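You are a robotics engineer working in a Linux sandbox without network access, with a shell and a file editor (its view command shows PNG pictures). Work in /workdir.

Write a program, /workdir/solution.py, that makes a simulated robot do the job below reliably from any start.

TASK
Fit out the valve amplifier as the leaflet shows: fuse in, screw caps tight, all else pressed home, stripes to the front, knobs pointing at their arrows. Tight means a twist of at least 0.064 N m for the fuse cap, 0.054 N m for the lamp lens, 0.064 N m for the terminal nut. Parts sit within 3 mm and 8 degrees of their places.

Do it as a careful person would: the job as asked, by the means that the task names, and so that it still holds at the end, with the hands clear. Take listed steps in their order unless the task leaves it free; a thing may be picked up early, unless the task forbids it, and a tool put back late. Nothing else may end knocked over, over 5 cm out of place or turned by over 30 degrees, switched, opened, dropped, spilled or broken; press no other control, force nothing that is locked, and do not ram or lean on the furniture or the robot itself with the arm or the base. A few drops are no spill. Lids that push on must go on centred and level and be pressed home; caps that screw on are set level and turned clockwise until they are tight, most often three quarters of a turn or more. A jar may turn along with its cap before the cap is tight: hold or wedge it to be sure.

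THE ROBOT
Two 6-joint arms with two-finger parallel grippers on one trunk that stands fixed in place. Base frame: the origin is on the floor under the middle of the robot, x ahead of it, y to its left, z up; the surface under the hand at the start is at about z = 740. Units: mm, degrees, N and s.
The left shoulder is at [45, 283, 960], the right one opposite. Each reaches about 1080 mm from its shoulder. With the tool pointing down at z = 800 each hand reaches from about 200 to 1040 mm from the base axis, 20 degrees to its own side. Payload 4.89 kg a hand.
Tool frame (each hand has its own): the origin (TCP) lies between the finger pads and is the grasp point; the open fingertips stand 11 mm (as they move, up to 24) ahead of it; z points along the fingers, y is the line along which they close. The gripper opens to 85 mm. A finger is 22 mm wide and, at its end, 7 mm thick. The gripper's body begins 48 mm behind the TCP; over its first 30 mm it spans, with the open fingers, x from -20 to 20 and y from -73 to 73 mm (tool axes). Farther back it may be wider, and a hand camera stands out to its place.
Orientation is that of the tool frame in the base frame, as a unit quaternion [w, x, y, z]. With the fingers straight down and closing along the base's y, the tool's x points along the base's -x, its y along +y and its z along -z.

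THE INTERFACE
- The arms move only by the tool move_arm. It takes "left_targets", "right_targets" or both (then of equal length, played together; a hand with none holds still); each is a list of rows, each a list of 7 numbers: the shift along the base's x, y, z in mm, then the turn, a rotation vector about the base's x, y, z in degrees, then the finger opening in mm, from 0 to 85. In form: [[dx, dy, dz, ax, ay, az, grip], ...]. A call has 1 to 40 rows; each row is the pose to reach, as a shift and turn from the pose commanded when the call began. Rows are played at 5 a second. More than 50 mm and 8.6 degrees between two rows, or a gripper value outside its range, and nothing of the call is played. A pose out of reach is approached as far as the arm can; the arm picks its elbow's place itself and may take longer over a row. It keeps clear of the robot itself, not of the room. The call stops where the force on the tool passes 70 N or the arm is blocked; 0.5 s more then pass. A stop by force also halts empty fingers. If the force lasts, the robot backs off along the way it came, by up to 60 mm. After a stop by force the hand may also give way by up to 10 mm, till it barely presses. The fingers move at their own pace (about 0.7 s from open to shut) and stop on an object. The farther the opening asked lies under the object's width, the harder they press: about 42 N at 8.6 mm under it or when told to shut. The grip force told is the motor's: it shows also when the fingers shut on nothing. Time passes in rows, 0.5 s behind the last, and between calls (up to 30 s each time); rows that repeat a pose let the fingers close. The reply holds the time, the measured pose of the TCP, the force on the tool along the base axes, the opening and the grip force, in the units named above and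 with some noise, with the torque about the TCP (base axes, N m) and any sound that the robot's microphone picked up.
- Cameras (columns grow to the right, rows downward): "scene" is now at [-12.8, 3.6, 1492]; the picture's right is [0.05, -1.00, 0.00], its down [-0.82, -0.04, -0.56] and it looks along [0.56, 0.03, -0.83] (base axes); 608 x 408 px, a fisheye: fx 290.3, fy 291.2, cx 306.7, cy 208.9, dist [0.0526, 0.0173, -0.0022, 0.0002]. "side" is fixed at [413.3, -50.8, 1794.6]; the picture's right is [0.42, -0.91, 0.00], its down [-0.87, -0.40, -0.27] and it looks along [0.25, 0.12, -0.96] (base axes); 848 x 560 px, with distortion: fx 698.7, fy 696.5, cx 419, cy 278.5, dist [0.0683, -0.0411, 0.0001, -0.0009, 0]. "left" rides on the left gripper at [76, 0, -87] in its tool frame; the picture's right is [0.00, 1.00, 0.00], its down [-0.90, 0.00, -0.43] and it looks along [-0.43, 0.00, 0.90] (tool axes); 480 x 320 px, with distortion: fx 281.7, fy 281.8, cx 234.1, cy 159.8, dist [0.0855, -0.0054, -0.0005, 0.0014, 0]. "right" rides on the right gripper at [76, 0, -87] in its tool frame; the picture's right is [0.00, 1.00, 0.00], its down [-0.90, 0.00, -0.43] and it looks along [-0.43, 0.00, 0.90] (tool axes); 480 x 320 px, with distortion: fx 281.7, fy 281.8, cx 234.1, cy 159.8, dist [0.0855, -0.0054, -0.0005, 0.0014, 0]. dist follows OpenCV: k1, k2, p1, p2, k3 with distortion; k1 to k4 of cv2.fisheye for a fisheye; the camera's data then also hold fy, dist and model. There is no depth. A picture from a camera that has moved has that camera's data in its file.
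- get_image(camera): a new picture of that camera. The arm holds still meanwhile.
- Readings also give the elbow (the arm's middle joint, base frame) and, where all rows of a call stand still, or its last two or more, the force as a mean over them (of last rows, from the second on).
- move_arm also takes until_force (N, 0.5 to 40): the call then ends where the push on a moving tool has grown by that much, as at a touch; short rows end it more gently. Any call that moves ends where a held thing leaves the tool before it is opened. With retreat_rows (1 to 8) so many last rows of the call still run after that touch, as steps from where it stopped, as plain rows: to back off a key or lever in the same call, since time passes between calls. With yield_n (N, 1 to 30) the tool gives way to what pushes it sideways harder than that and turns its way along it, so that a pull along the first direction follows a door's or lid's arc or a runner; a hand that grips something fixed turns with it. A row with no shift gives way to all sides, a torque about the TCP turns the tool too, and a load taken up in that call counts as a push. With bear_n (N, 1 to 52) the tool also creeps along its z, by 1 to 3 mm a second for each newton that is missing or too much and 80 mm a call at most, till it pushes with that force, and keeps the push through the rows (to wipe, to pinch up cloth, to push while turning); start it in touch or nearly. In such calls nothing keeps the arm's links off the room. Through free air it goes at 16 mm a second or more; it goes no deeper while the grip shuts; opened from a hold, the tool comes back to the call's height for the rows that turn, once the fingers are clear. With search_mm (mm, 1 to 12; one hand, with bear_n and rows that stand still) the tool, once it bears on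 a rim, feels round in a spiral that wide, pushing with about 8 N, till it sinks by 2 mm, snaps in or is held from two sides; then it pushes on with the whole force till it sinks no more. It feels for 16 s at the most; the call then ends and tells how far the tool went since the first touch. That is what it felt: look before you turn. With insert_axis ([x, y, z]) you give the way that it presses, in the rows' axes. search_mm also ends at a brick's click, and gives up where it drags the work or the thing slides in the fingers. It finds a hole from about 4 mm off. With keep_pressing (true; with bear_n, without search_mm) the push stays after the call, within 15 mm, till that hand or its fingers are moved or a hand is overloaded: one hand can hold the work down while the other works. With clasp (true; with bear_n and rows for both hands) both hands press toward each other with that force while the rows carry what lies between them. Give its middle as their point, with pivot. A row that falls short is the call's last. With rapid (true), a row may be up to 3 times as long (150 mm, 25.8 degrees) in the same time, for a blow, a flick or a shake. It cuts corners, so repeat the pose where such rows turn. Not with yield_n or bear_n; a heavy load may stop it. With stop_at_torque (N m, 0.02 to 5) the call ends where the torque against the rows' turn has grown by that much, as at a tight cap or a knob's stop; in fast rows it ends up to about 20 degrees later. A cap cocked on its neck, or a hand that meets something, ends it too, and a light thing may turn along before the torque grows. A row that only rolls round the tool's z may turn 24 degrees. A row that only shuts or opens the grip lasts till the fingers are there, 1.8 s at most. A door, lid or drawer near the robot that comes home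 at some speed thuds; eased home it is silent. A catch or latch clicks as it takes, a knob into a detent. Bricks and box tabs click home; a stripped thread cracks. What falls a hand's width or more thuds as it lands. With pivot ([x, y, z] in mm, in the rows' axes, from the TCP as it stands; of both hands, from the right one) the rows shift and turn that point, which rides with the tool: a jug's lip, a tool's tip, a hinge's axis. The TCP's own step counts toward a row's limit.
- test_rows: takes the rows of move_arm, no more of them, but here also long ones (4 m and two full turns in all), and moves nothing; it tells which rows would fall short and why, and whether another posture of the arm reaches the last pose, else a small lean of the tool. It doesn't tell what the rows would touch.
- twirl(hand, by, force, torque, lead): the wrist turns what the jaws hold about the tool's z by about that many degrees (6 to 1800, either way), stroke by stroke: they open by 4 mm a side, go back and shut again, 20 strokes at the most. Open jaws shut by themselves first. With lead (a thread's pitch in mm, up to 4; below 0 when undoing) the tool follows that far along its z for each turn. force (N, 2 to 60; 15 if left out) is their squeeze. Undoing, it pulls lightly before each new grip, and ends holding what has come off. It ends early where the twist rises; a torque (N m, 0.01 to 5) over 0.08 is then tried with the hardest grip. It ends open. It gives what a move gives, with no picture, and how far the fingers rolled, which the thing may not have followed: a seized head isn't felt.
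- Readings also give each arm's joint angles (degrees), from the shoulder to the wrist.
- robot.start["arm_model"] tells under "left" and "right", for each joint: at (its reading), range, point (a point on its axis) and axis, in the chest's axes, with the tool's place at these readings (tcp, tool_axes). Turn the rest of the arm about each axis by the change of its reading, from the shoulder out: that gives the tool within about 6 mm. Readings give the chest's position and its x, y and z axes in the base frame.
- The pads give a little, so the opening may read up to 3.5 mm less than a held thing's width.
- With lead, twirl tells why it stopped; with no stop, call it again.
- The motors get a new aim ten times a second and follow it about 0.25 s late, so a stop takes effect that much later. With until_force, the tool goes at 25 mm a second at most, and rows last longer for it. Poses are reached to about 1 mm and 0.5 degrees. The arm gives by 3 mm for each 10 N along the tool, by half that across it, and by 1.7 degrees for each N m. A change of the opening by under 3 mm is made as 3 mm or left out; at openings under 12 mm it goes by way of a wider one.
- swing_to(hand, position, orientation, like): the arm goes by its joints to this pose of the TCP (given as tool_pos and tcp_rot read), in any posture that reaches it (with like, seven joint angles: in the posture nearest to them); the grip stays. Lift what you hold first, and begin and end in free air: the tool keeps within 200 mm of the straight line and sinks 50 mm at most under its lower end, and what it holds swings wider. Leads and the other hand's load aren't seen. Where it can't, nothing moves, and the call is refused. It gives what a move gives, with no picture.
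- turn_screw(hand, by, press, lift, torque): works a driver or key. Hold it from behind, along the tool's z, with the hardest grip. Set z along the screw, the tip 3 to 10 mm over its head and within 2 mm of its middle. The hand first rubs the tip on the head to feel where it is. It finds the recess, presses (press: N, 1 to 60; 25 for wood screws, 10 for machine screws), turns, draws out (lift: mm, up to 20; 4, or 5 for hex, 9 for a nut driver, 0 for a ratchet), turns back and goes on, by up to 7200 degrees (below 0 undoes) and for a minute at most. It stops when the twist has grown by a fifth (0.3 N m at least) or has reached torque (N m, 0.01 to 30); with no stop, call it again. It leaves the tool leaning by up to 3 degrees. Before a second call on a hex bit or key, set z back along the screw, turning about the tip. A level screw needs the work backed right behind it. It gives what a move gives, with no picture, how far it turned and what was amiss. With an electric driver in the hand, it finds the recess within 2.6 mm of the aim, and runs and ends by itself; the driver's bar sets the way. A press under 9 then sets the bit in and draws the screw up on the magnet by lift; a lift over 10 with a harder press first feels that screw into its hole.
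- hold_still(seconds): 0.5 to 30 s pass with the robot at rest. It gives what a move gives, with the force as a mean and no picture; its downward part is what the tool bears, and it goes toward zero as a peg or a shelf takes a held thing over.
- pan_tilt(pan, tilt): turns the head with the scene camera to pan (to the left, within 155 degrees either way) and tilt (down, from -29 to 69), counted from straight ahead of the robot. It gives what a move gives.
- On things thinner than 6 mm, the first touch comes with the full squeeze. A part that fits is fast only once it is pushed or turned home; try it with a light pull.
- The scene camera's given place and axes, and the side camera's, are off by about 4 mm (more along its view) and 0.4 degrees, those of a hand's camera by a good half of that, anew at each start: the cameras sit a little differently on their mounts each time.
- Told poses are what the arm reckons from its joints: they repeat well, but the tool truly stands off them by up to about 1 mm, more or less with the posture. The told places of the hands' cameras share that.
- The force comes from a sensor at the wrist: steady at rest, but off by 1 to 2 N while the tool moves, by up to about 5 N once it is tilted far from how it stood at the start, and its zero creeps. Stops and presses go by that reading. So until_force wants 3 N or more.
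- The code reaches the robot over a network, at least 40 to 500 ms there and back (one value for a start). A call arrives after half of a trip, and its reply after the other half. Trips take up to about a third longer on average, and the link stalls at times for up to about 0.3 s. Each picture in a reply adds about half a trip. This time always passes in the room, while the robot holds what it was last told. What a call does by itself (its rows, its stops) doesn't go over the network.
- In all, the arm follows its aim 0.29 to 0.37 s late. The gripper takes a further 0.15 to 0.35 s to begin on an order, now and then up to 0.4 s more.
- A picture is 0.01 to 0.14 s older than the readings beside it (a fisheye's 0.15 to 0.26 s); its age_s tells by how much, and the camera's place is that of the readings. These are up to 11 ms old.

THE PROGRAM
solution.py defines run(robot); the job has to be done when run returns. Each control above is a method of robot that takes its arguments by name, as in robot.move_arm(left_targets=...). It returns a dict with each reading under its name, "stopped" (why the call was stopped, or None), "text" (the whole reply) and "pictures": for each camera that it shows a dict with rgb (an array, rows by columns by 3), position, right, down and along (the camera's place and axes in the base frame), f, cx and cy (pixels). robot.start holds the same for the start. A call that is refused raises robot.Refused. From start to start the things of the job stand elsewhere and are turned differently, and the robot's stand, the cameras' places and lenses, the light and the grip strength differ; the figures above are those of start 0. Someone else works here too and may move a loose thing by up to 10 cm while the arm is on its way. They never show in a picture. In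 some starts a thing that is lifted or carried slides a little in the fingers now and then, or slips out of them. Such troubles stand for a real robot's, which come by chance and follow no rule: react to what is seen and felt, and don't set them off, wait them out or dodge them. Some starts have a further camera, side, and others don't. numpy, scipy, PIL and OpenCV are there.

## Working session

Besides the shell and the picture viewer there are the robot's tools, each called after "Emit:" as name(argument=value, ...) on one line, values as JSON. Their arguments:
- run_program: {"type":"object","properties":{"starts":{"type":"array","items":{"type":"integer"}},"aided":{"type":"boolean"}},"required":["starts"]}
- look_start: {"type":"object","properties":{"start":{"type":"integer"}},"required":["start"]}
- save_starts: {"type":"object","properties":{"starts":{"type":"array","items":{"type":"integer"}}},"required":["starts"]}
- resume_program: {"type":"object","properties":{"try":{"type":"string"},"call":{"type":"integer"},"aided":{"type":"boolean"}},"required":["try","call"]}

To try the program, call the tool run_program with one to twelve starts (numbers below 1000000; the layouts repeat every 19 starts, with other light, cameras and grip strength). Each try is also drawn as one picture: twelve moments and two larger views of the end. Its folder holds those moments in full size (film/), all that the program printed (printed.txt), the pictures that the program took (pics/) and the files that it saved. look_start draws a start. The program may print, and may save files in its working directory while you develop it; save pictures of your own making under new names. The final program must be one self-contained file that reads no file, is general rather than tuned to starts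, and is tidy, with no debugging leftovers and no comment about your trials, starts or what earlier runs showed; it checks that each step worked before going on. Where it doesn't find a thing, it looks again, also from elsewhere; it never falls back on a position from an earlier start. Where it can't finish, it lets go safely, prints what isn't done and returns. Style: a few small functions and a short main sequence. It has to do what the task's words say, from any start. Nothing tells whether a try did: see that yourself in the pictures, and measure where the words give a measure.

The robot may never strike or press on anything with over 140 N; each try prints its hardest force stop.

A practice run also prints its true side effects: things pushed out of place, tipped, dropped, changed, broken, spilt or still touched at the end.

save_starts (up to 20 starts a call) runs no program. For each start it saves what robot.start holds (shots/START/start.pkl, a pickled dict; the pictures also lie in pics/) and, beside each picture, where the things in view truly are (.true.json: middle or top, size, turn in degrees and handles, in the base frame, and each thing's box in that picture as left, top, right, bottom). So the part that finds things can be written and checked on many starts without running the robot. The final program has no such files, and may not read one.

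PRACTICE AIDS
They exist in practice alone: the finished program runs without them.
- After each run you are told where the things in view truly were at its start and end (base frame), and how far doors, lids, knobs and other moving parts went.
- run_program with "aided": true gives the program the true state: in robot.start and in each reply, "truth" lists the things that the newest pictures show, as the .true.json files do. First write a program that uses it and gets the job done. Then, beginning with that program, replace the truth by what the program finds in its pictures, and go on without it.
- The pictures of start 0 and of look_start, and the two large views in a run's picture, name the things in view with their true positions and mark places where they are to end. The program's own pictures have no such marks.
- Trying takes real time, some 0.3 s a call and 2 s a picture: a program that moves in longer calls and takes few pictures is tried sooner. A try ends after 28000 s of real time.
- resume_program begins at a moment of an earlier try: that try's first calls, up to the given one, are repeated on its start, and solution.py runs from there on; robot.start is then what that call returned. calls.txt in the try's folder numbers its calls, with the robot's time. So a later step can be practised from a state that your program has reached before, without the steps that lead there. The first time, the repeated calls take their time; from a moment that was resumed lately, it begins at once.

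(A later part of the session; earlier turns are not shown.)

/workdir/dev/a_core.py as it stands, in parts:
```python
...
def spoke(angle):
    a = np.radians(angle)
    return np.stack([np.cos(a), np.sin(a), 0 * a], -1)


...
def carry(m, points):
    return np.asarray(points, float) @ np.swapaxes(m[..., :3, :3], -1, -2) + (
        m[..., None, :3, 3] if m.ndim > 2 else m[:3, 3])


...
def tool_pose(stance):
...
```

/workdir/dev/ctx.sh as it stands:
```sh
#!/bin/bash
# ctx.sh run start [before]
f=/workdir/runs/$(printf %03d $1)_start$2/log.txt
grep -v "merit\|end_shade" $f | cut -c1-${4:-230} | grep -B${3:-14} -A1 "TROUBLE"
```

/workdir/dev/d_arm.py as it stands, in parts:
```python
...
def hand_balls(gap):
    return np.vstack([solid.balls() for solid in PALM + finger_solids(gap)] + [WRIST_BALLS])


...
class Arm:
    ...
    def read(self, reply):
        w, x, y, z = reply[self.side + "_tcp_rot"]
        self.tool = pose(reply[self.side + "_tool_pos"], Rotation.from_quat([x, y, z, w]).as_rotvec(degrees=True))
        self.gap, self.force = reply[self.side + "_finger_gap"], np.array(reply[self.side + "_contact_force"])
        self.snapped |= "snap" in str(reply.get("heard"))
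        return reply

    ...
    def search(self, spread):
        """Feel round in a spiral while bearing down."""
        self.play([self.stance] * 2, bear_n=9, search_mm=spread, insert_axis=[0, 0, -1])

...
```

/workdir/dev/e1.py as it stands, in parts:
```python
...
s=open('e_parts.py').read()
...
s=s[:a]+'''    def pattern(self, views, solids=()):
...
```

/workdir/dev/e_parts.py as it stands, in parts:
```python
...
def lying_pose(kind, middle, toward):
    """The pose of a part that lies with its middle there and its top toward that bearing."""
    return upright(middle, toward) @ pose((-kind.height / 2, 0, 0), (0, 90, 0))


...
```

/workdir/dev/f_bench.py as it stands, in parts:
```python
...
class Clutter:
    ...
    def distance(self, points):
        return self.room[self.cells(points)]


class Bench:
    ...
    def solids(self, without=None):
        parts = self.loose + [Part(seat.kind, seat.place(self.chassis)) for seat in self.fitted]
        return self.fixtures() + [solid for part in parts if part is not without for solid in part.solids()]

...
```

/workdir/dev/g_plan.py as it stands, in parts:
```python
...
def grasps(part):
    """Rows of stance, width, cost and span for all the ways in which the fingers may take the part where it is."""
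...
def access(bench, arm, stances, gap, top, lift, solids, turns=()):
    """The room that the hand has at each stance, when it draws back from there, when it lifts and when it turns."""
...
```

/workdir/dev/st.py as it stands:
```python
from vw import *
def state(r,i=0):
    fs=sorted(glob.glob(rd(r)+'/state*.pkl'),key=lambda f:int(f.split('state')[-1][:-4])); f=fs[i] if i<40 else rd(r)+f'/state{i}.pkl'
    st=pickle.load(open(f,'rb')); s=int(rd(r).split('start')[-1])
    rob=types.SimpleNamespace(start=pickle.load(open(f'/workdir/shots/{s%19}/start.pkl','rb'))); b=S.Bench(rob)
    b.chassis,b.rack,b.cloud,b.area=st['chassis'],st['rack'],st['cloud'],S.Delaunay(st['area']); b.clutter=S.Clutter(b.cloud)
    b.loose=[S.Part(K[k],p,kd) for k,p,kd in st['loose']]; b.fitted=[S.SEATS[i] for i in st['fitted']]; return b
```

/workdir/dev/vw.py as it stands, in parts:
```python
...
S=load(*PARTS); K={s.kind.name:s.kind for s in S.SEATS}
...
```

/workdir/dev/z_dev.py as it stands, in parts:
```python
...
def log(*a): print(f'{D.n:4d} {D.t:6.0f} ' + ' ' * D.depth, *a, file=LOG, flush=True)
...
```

View /workdir/pics/a.png

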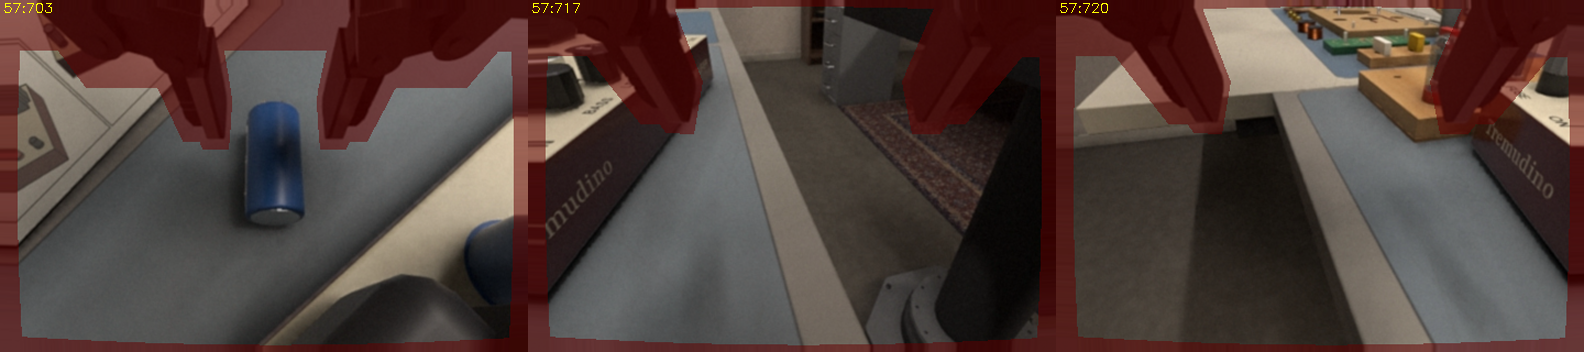

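```bash
cd /workdir/runs; grep -v "merit\|twirl" 027_start50/log.txt | cut -c1-200 | sed -n '/=== 6 knob/,/=== 7 knob/p' | head -24;  echo; grep -v "merit\|twirl" 027_start72/log.txt | cut -c1-200 | sed -n '/=== 7 knob/,$p' | grep -v "last reply\|pattern" | head -120
```

```text
 422   1321  fill =========== 6 knob real 969 cpu 37
 422   1321   find_mark 
 428   1330    refit -> knob [ 629.8 -189.5  748. ] S0 q0.59 | err [-0.2 -0.5  0. ] dyaw -115 tilt 0 n58
 428   1330    mark_in -> 1.29 114.3
 428   1330   pick_up right [ 629.8 -189.5  768.   429.3    0. ] w22 o36 c10.4 to [623.1  72.9 790.7]
 431   1337    refit -> knob [ 629.8 -189.4  748. ] S114 q0.55 | err [-0.2 -0.4  0. ] dyaw -1 tilt 0 n61
 431   1337    mark_in -> 0.96 -1.7
 435   1343   install 
 440   1351    refit_chassis -> [-0.6  0.1  1.5] 0.0 q0.87 n112 err [-0.5 -0.3] HELD knob [623.2  72.5 826.1] S-2 q0.68 | err [ 0.2 -0.5 -0.9] dyaw -15 tilt 0 gap 22.4
 440   1351    mark_in -> 1.05 8.9
 442   1356    sink -> 5.5 F5 [622.   72.9 825.4 -46.2   0. ] [1.3, -0.1, 0.6]
 443   1360    heard snap
 443   1360    sink -> -0.3 F18 [622.6  73.4 819.6 -46.2  -0.2] [2.1, 0.6, 0.7]
 445   1363  press 
 448   1371   sink -> 2.6 F25 [622.8  72.2 833.2 -45.3   0. ] [-0.2, -0.2, 2.6]
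 449   1372  press 
 450   1377   sink -> 2.5 F36 [623.3  72.7 833.1 -45.3  -0.3] [1.5, -0.5, 4.3]
 451   1378  fill =========== 7 knob real 1005 cpu 38

 489   1431  fill =========== 7 knob real 1087 cpu 59
 489   1431   find_mark 
 494   1438    refit -> knob [ 747.  -249.1  748. ] S0 q0.60 | err [-0.   0.9  0. ] dyaw -67 tilt 0 n58
 494   1438    mark_in -> 1.43 64.8
 498   1445    refit -> knob [ 746.7 -249.7  748. ] S65 q0.58 | err [-0.3  0.3  0. ] dyaw -2 tilt 0 n57
 498   1445    mark_in -> 1.29 -0.6
 498   1445   pick_up right [ 746.7 -249.7  768.   349.2    0. ] w22 o36 c10.4 to [657.5 -97.7 791.2]
 501   1451    refit -> knob [ 747.2 -249.4  748. ] S64 q0.59 | err [0.2 0.6 0. ] dyaw -3 tilt 0 n61
 501   1451    mark_in -> 1.17 -1.1
 505   1458   install 
 509   1462    refit_chassis -> [0.1 0.7 1.2] 0.1 q0.92 n87 err [0.1 0.7] HELD knob [657.5 -97.7 827.4] S88 q0.68 | err [ 0.5  0.3 -0.6] dyaw -3 tilt 0 gap 22.4
 509   1462    mark_in -> 0.92 -0.1
 511   1468    sink -> 1.0 F5 [657.8 -96.3 821.1  12.9   0.1] [0.4, -0.1, 0.7]
 512   1471    heard snap
 512   1471    sink -> -0.1 F18 [658.2 -96.9 820.   12.7   0.1] [0.2, -0.4, 1.1]
 514   1474  press 
 518   1481   sink -> 2.6 F25 [657.9 -97.8 833.7  15.3  -0.1] [-0.4, 0.2, 1.6]
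 519   1483  press 
 520   1488   sink -> 2.5 F36 [658.5 -97.9 833.6  15.3   0.1] [-0.2, -0.1, 2.3]
 521   1489  TROUBLE the knob is not home ['run', 'make_sure']
 521   1489  let_go 
 522   1490  survey 
 578   1569  survey -> chassis [618.3 -33.7] -2.2 rack [600.1 200.1] 0.0 cloud 57186 capacitor 436,172L 0.50*0.57; can 541,-420L 0.50*0.53; can 588,-173L 0.49*0.51; capacitor 682,102L 0.47*0.43
 578   1569  fill =========== 7 knob real 1186 cpu 71
 578   1569   pick_up right [657.5 -97.7 821.6 342.7   0. ] w22 o36 c8.0 to [657.9 -97.2 792. ]
 582   1586    refit -> knob [656.8 -96.2 801.7] S88 q0.72 | err [-1.2  0.8  0.7] dyaw -3 tilt 0 n61
 582   1586    mark_in -> 1.21 -0.6
 587   1593    heard pop
 587   1593  TROUBLE the knob sticks ['run', 'fill', 'pick_up']
 587   1593  let_go 
 588   1595   set_down [655.5 -95.9 821.6 -17.3  -0. ]
 591   1599    sink -> 7.0 F4 [655.5 -96.  822.6 -17.6   0.1] [-0.1, 0.0, 1.1]
 593   1602  survey 
 645   1678  survey -> chassis [618.3 -33.6] -2.2 rack [600.1 200.1] -0.0 cloud 57186 capacitor 436,172L 0.50*0.56; can 542,-420L 0.49*0.52; can 588,-173L 0.48*0.50; capacitor 682,102L 0.46*0.44
 645   1678  fill =========== 7 knob real 1266 cpu 82
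 645   1678   pick_up right [656.8 -96.4 821.6 372.7   0. ] w22 o36 c8.0 to [657.8 -97.2 792. ]
 649   1694    refit -> knob [657.7 -96.1 801.7] S88 q0.66 | err [-0.3  0.9 -0.3] dyaw -3 tilt 0 n61
 649   1694    mark_in -> 1.26 -1.4
 653   1701   install 
 656   1703    refit_chassis -> [0.1 0.5 0.4] 0.1 q0.91 n88 err [0.3 0.9] HELD knob [657.6 -96.6 828. ] S88 q0.00 | err [ 0.6  0.4 -0. ] dyaw -1 tilt 0 gap 22.4
 656   1703    mark_in -> 0.95 1.1
 658   1708    sink -> 1.5 F5 [658.1 -96.3 821.6  12.9  -0.1] [0.3, -0.2, 0.7]
 659   1711    heard snap
 659   1711    sink -> 0.1 F18 [658.2 -96.6 820.2  12.7   0. ] [0.6, -0.4, 1.4]
 661   1714  press 
 664   1721   sink -> 1.6 F25 [658.2 -97.2 833.5  15.2  -0.1] [-0.4, 0.0, 2.0]
 665   1722  fill =========== 8 capacitor real 1292 cpu 83
 665   1722   find_bottom 
 677   1742    refit -> capacitor [434.9 166.7 753.4] L84 q0.66 | err [ -1.1 -10.3  -0.6] yaw 175 tilt 90 n178
 677   1742   find_bottom -> capacitor [436.  177.6 753.4] L-96 q0.56 | err [-0.   0.6 -0.6] yaw 175 tilt 90
 677   1742   pick_up right [436.  177.6 764.   -5.6   0. ] w65 o79 c10.3 to [ 474.5 -204.7  753.4]
 680   1752    refit -> capacitor [436.1 178.2 753.4] L-95 q0.59 | err [ 0.1  1.2 -0.6] yaw 175 tilt 90 n70
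 684   1759   set_down [ 467.4 -225.   764.   -20.6    0. ]
 689   1768    sink -> 5.6 F4 [ 467.7 -225.3  763.6  -20.2    0.4] [0.4, 0.0, 0.7]
 691   1771   find_bottom 
 699   1787    refit -> capacitor [ 467.8 -225.   753.4] L-110 q0.45 | err [ 0.8 -0.   0.4] yaw 160 tilt 90 n178
 699   1787   find_bottom -> capacitor [ 467.8 -225.   753.4] L-110 q0.56 | err [ 0.8 -0.   0.4] yaw 160 tilt 90
 699   1787   pick_up left [ 463.4 -236.8  768.6   69.6   25. ] w27 o41 c14.8 to [565.1 234.2 760. ]
 707   1807    refit -> capacitor [ 466.6 -226.   753.4] L-110 q0.30 | err [-0.4 -1.   0.4] yaw 160 tilt 90 n86
 712   1816   set_down [566.6 249.7 794.4  84.6 -65. ]
 713   1817    STOP stopped in row 4 (left hand): the held thing left the tool; the commanded pose is now the measured one
 713   1817  TROUBLE the capacitor left the fingers ['run', 'fill', 'set_down', 'travel', 'glide', 'play', 'play']
 713   1817  let_go 
 714   1819  survey 
 771   1907  survey -> chassis [618.4 -33.8] -2.2 rack [600.2 200.1] 0.0 cloud 57186 capacitor 466,-230L 0.53*0.72; can 541,-420L 0.51*0.63; can 588,-173L 0.48*0.48; capacitor 682,102L 0.47*0.43
 771   1907  fill =========== 8 capacitor real 1412 cpu 104
 771   1907   find_bottom 
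 781   1938    refit -> capacitor [ 464.5 -235.6  753.4] L69 q0.45 | err [ -3.5 -10.6  -0.6] yaw 159 tilt 90 n178
 781   1938   find_bottom -> capacitor [ 468.4 -225.3  753.4] L-111 q0.72 | err [ 0.4 -0.3 -0.6] yaw 159 tilt 90
 781   1938   pick_up left [ 459.1 -249.7  768.6 -110.9  -25. ] w27 o41 c14.8 to [635.1 234.1 760. ]
 788   1956    refit -> capacitor [ 467.3 -224.9  753.4] L-111 q0.43 | err [-0.7  0.1 -0.6] yaw 159 tilt 90 n70
 793   1965   set_down [622.6 243.2 807.9 -35.9  65. ]
 800   1979    sink -> 0.2 F5 [622.7 242.5 808.1 -35.9  65.3] [1.2, 3.3, 0.2]
 802   1983   find_mark 
 807   1990    refit -> capacitor [634.7 232.4 781.5] S-36 q0.44 | err [-1.3 -1.6  0.5] dyaw 56 tilt 0 n89
 807   1990    mark_in -> 0.09 -58.6
 811   1997    refit -> capacitor [635.9 233.5 781.5] S-36 q0.43 | err [-0.1 -0.5  0.5] dyaw 56 tilt 0 n86
 811   1997    mark_in -> 0.40 -56.8
 815   2003    refit -> capacitor [636.1 233.  781.5] S-93 q0.51 | err [ 0.1 -1.   0.5] dyaw -1 tilt 0 n74
 815   2003    mark_in -> 0.69 0.5
 815   2003   pick_up right [636.1 233.  808.7 132.8   0. ] w27 o41 c10.2 to [572.7  26.1 790. ]
 823   2023    refit -> capacitor [635.3 233.8 781.5] S-92 q0.69 | err [-0.7 -0.2  0.5] dyaw -0 tilt 0 n78
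 823   2023    mark_in -> 0.54 0.5
 827   2030   install 
 831   2036    refit_chassis -> [-0.7  0.3  0.2] -0.0 q0.85 n187 err [-0.3  0.5] HELD capacitor [572.5  25.9 838.7] S-92 q0.72 | err [ 0.5 -0.1  3.7] dyaw -0 tilt 1 gap 26.5
 831   2036    mark_in -> 0.56 -3.3
 833   2040    sink -> 8.8 F9 [571.5  26.8 847.3 132.6  -0.5] [0.3, 0.2, -0.9]
 836   2044    is_caught -> True 8.8 [ 5.3  1.1 -2.6] [-1.5 -4.5 -0.1]
 837   2048    heard snap
 837   2048    sink -> 3.2 F18 [571.7  26.5 841.7 132.5  -0.1] [0.5, -0.8, 1.1]
 839   2052  press 
 842   2059   sink -> 0.4 F25 [573.9  26.2 868.3 135.1  -0.1] [-0.3, -0.5, 1.5]
 843   2060  fill =========== 9 capacitor real 1500 cpu 110
 843   2060   find_bottom 
 853   2075    refit -> capacitor [686.7 100.8 753.4] L162 q0.62 | err [-0.3  0.8 -0.6] yaw -120 tilt 90 n179
 853   2075   find_bottom -> capacitor [686.7 100.8 753.4] L162 q0.43 | err [-0.3  0.8 -0.6] yaw -120 tilt 90
 853   2075   roll_out capacitor [686.7 100.8 753.4] L162 q0.43 | err [-0.3  0.8 -0.6] yaw -120 tilt 90
 853   2075  TROUBLE no fingertip gets there ['run', 'fill', 'roll_out', 'fingertip_over']
 853   2075  END real 1511 cpu 111
```

```bash
cd /workdir/dev; ./ctx.sh 27 75 8 330 | head -28; grep merit /workdir/runs/027_start75/log.txt | tail -12
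```

```text
 261    638    sink -> 4.6 F5 [878.3   6.9 828.8  68.1   4.1] [0.1, 0.0, 1.1]
 262    646    twirl 90.0 2  [877.4, 8.9, 828.9] 40.8
 264    658    twirl 90.0 2  [877.6, 8.4, 829.2] 40.6
 266    670    twirl 90.0 2  [877.1, 9.0, 828.7] 40.4
 268    682    twirl 90.0 2  [877.1, 8.9, 828.8] 40.2
 270    693    twirl 90.0 2  [876.9, 8.6, 829.4] 40.9
 272    705    twirl 90.0 2  [877.0, 8.7, 829.9] 40.3
 274    717    twirl 90.0 2  [877.1, 8.9, 829.4] 40.4
 274    717  TROUBLE row 1 steps farther than a row can; nothing moved ['run', 'fill', 'install', 'screw_tight', 'glide', 'play', 'play', 'call', '_answer']
 274    717  last reply: t: 716.7 left_tool_pos: [280.5, 640.2, 1080.5] left_tcp_rot: [-0.001, -0.173, 0.985, 0.0] left_contact_force: [-0.1, 1.0, -0.6] left_mean force: [-0.24, 1.02, -0.59] left_moment: [-0.13, 0.01, 0.02] left_finger_gap: 0.0 left_grip_force: 29.2 left_joint angles: [-70.4, -29.6, 0.0, 120.6, 90.9, 90.0, 
 274    717  let_go 
 276    720  survey 
 336    816  survey -> chassis [743.7  53. ] 7.9 rack [749.7 250.3] 0.0 cloud 45495 capacitor 785,284 0.72*0.66; red nut 585,-214 0.86*0.64; knob 701,-243 0.62*0.72; knob 776,-247 0.59*0.70; knob 905,-225 0.54*0.67; capacitor 556,218L 0.52*0.67; can 785,-130L 0.52*0.53; can 655,-171L 0.47*0.52
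 336    816  fill =========== 3 black nut real 629 cpu 44
 336    816  TROUBLE no black nut is to be seen ['run', 'fill']
 336    816  last reply: taken
 336    816  let_go 
 337    830  survey 
 392    917  survey -> chassis [743.8  53.1] 7.9 rack [749.6 250.3] -0.0 cloud 45494 capacitor 785,284 0.72*0.66; red nut 585,-214 0.86*0.63; knob 702,-243 0.62*0.72; knob 776,-247 0.60*0.69; knob 905,-225 0.55*0.67; capacitor 556,218L 0.51*0.68; can 785,-130L 0.52*0.54; can 655,-171L 0.47*0.51
 392    917  fill =========== 3 black nut real 691 cpu 56
 392    917  TROUBLE no black nut is to be seen ['run', 'fill']
 392    917  last reply: taken
 392    917  let_go 
 393    931  survey 
 449   1020  survey -> chassis [743.8  53.1] 7.9 rack [749.7 250.4] -0.0 cloud 45494 capacitor 785,284 0.72*0.66; red nut 585,-214 0.86*0.64; knob 701,-243 0.62*0.72; knob 776,-247 0.61*0.71; knob 905,-225 0.54*0.68; can 785,-130L 0.52*0.53; can 655,-171L 0.47*0.51; capacitor 566,219L 0.51*0.39
 449   1020  fill =========== 3 black nut real 754 cpu 69
 449   1020  TROUBLE no black nut is to be seen ['run', 'fill']
 449   1020  last reply: taken
 449   1020   merit -> red nut [ 584.6 -214.   748. ] False 0.55
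 449   1020   merit -> knob [ 701.4 -243.2  748. ] False 0.45
 449   1020   merit -> knob [ 776.3 -247.   748. ] False 0.43
 449   1020   merit -> knob [ 904.9 -224.7  748. ] False 0.37
 449   1020   merit -> knob [835.4 494.5 748. ] False 0.05
 449   1020   merit -> capacitor [565.8 218.8 753.4] True 0.20
 449   1020   merit -> screening can [619.1 568.4 769. ] False 0.06
 449   1020   merit -> screening can [ 784.9 -130.5  755. ] True 0.27
 449   1020   merit -> screening can [ 654.6 -171.5  755. ] True 0.24
 449   1020   merit -> screening can [ 933.4 -509.3  755. ] True 0.06
 449   1020   merit -> black nut [626.8 -13.4 798. ] False 0.06
 449   1020   merit -> black nut [778.7 116.9 797.6] True 0.05
```

```bash
cd /workdir/dev; cat > ph.py <<'E'
import glob,re,sys,numpy as np,collections
np.set_printoptions(precision=1,suppress=True,linewidth=200)
H=collections.defaultdict(list); Z=collections.defaultdict(list); Q=collections.defaultdict(list)
for f in sorted(sum([glob.glob(f'/workdir/runs/{int(r):03d}_*/log.txt') for r in sys.argv[1:]],[])):
    L=open(f).read().split('\n'); ins=False
    for i,l in enumerate(L):
        m=re.search(r'fill =+ \d+ (.*) real',l)
        if m: k=m[1]
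        m=re.search(r'refit_chassis -> \[(.*?)\]',l)
        if m: z=float(m[1].split()[2])
        if ' inspect' in l: ins=True
        m=re.search(r'refit -> (\D+) \[.* q(\S+)',l)
        if ins and m: Q[m[1]].append(float(m[2]))
        if l.rstrip().endswith('press') and not ins:
            for x in L[i+1:i+4]:
                m=re.search(r'sink -> (\S+) F(\d+)',x)
                if m: H[k,m[2]].append(float(m[1])); Z[k,m[2]].append(float(m[1])-z); break
for k in H: print(k,len(H[k]),np.percentile(H[k],[0,10,50,90,100]),'refit',np.percentile(Z[k],[0,10,50,90,100]))
for k in Q: print(k,np.round(np.sort(Q[k])[:5]*100),np.median(Q[k]))
E
python ph.py 27; grep -h -B3 -A3 twirl /workdir/runs/025_start56/log.txt | sed -n 18,34p | cut -c1-150; cat > t35.py <<'E'
from st import *
b=state('27:72',843); p=[p for p in b.loose if p.kind is S.CAPACITOR][0]
p.place=S.lying_pose(p.kind,np.array([686.7,100.8,753.4])+5.5*S.spoke(162),162)
rows=S.grasps(p); sol=b.solids(p)
for r in rows[rows[:,5]>40]:
    for a in b.arms[:1]:
        balls=S.hand_balls(72); P=S.carry(S.tool_pose(r[:5]),balls[:,:3]); d=np.array([s.distance(P)-balls[:,3] for s in sol]+[b.clutter.distance(P)-balls[:,3]]); i,j=np.unravel_index(d.argmin(),d.shape)
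        print(r[:5],S.access(b,a,r[None,:5],72,p.top,p.lift,sol).round(1),d.min().round(1),sol[i].at[:3,3].round() if i<len(sol) else 'clutter',balls[j].round())
E
python t35.py
```

```text
('fuse', '4') 12 [-1.2 -0.4 -0.1  0.1  0.6] refit [-2.3 -1.3 -0.5 -0.   0.4]
('fuse cap', '4') 12 [-0.3  0.   0.6  1.4  1.7] refit [-0.9 -0.3  0.1  0.8  1. ]
('lamp lens', '4') 12 [-0.3 -0.2  0.6  1.7  1.8] refit [-1.  -0.4  0.2  0.7  0.8]
('black nut', '4') 11 [0.4 0.6 1.2 2.4 2.5] refit [-0.6  0.2  0.9  1.3  2.5]
('red nut', '4') 11 [0.2 0.5 1.  2.2 2.4] refit [0.2 0.3 0.9 1.2 1.5]
('knob', '25') 34 [0.3 0.5 1.2 2.5 2.6] refit [0.  0.5 1.  1.4 1.8]
('capacitor', '25') 20 [-0.9 -0.7  0.1  0.4  0.6] refit [-0.9 -0.5  0.2  0.5  0.6]
('driver valve', '25') 18 [-1.  -0.8 -0.1  0.3  0.3] refit [-1.  -0.5  0.1  0.6  0.8]
('screening can', '25') 18 [-0.8 -0.7 -0.1  0.8  1.4] refit [-0.8 -0.5 -0.1  0.3  0.5]
('rectifier', '25') 9 [-0.9 -0.7  0.   0.3  0.6] refit [-0.5 -0.4  0.2  0.4  0.4]
('output valve', '25') 18 [-0.8 -0.3  0.1  0.3  0.4] refit [-0.6 -0.3  0.   0.3  0.3]
('knob', '36') 2 [2.5 2.5 2.5 2.5 2.5] refit [1.  1.  1.1 1.3 1.3]
fuse cap [54. 54. 55. 57. 58.] 0.58
lamp lens [44. 49. 51. 51. 52.] 0.52
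black nut [47. 48. 50. 52. 54.] 0.54
red nut [37. 45. 45. 47. 48.] 0.48
knob [55. 56. 56. 58. 60.] 0.64
capacitor [38. 41. 43. 43. 44.] 0.495
screening can [46. 47. 49. 52. 53.] 0.56
rectifier [33. 36. 42. 44. 45.] 0.45
output valve [32. 33. 34. 34. 35.] 0.39
--
 231    484   install 
 235    490    refit_chassis -> [ 0.1  0.3 -0.7] -0.0 q0.84 n58 err [0.7 0.5] HELD black nut [879.7   9.8 831.6] S113 q0.70 gap 16.1
 237    495    sink -> 7.0 F5 [878.1  10.1 828.9 -22.    2. ] [-0.2, -0.6, 0.0]
 238    560    twirl 1050.0 7  [879.6, 9.4, 826.7] -153.5
 239    624    twirl 900.0 6  [879.7, 9.1, 824.3] -153.4
 240    658    twirl 185.0 4 the twist at the wrist rose to the torque asked for [880.0, 9.8, 823.8] 4.3
 241    671    twirl 0.0 2 the twist at the wrist rose to the torque asked for [880.1, 9.6, 824.0] -2.1
 242    672    press 
 245    678     sink -> 2.0 F4 [885.2   6.7 836.2 -29.9   8.1] [-0.5, -0.7, 0.3]
 246    679  fill =========== 4 red nut real 467 cpu 29
--
 255    693   install 
 260    699    refit_chassis -> [-0.1 -0.3  0.1] -0.1 q0.83 n53 err [ 0.5 -0. ] HELD red nut [839.2   4.1 831.8] S68 q0.68 gap 15.6
 262    704    sink -> 5.9 F5 [838.6   3.3 828.6  68.   -0.2] [-0.5, -0.6, -0.6]
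 263    770    twirl 1140.0 7  [838.9, 3.5, 825.0] -152.3
 264    833    twirl 900.0 6  [839.2, 3.8, 823.5] -152.0
[686.7  100.8  763.97 252.     0.  ] [-23.] -23.0 [705. 166. 814.] [ 76.  -8. -95.  14.]
[687.55 103.4  763.61 252.    15.  ] [-23.4] -23.4 [705. 166. 814.] [  50.    0. -120.   22.]
[685.85  98.2  763.61 252.   -15.  ] [-6.9] -6.9 [705. 166. 814.] [ 76.  -8. -95.  14.]
[688.45 106.19 763.22 252.    30.  ] [-27.4] -27.4 [705. 166. 814.] [  8.  -8. -99.  14.]
[684.95  95.41 763.22 252.   -30.  ] [-17.6] -17.6 [735.  22. 815.] [ -6.  60. -56.  13.]
[686.7  100.8  763.97  72.     0.  ] [-8.4] -8.4 [705. 166. 814.] [ -42.    4. -104.   12.]
[685.85  98.2  763.61  72.    15.  ] [-2.3] -2.3 [735.  22. 815.] [  6. -60. -56.  13.]
[687.55 103.4  763.61  72.   -15.  ] [-31.8] -31.8 [705. 166. 814.] [-42.   4. -90.  12.]
[684.95  95.41 763.22  72.    30.  ] [-17.6] -17.6 [735.  22. 815.] [  6. -60. -56.  13.]
[688.45 106.19 763.22  72.   -30.  ] [-27.4] -27.4 [705. 166. 814.] [ -8.   8. -99.  14.]
```

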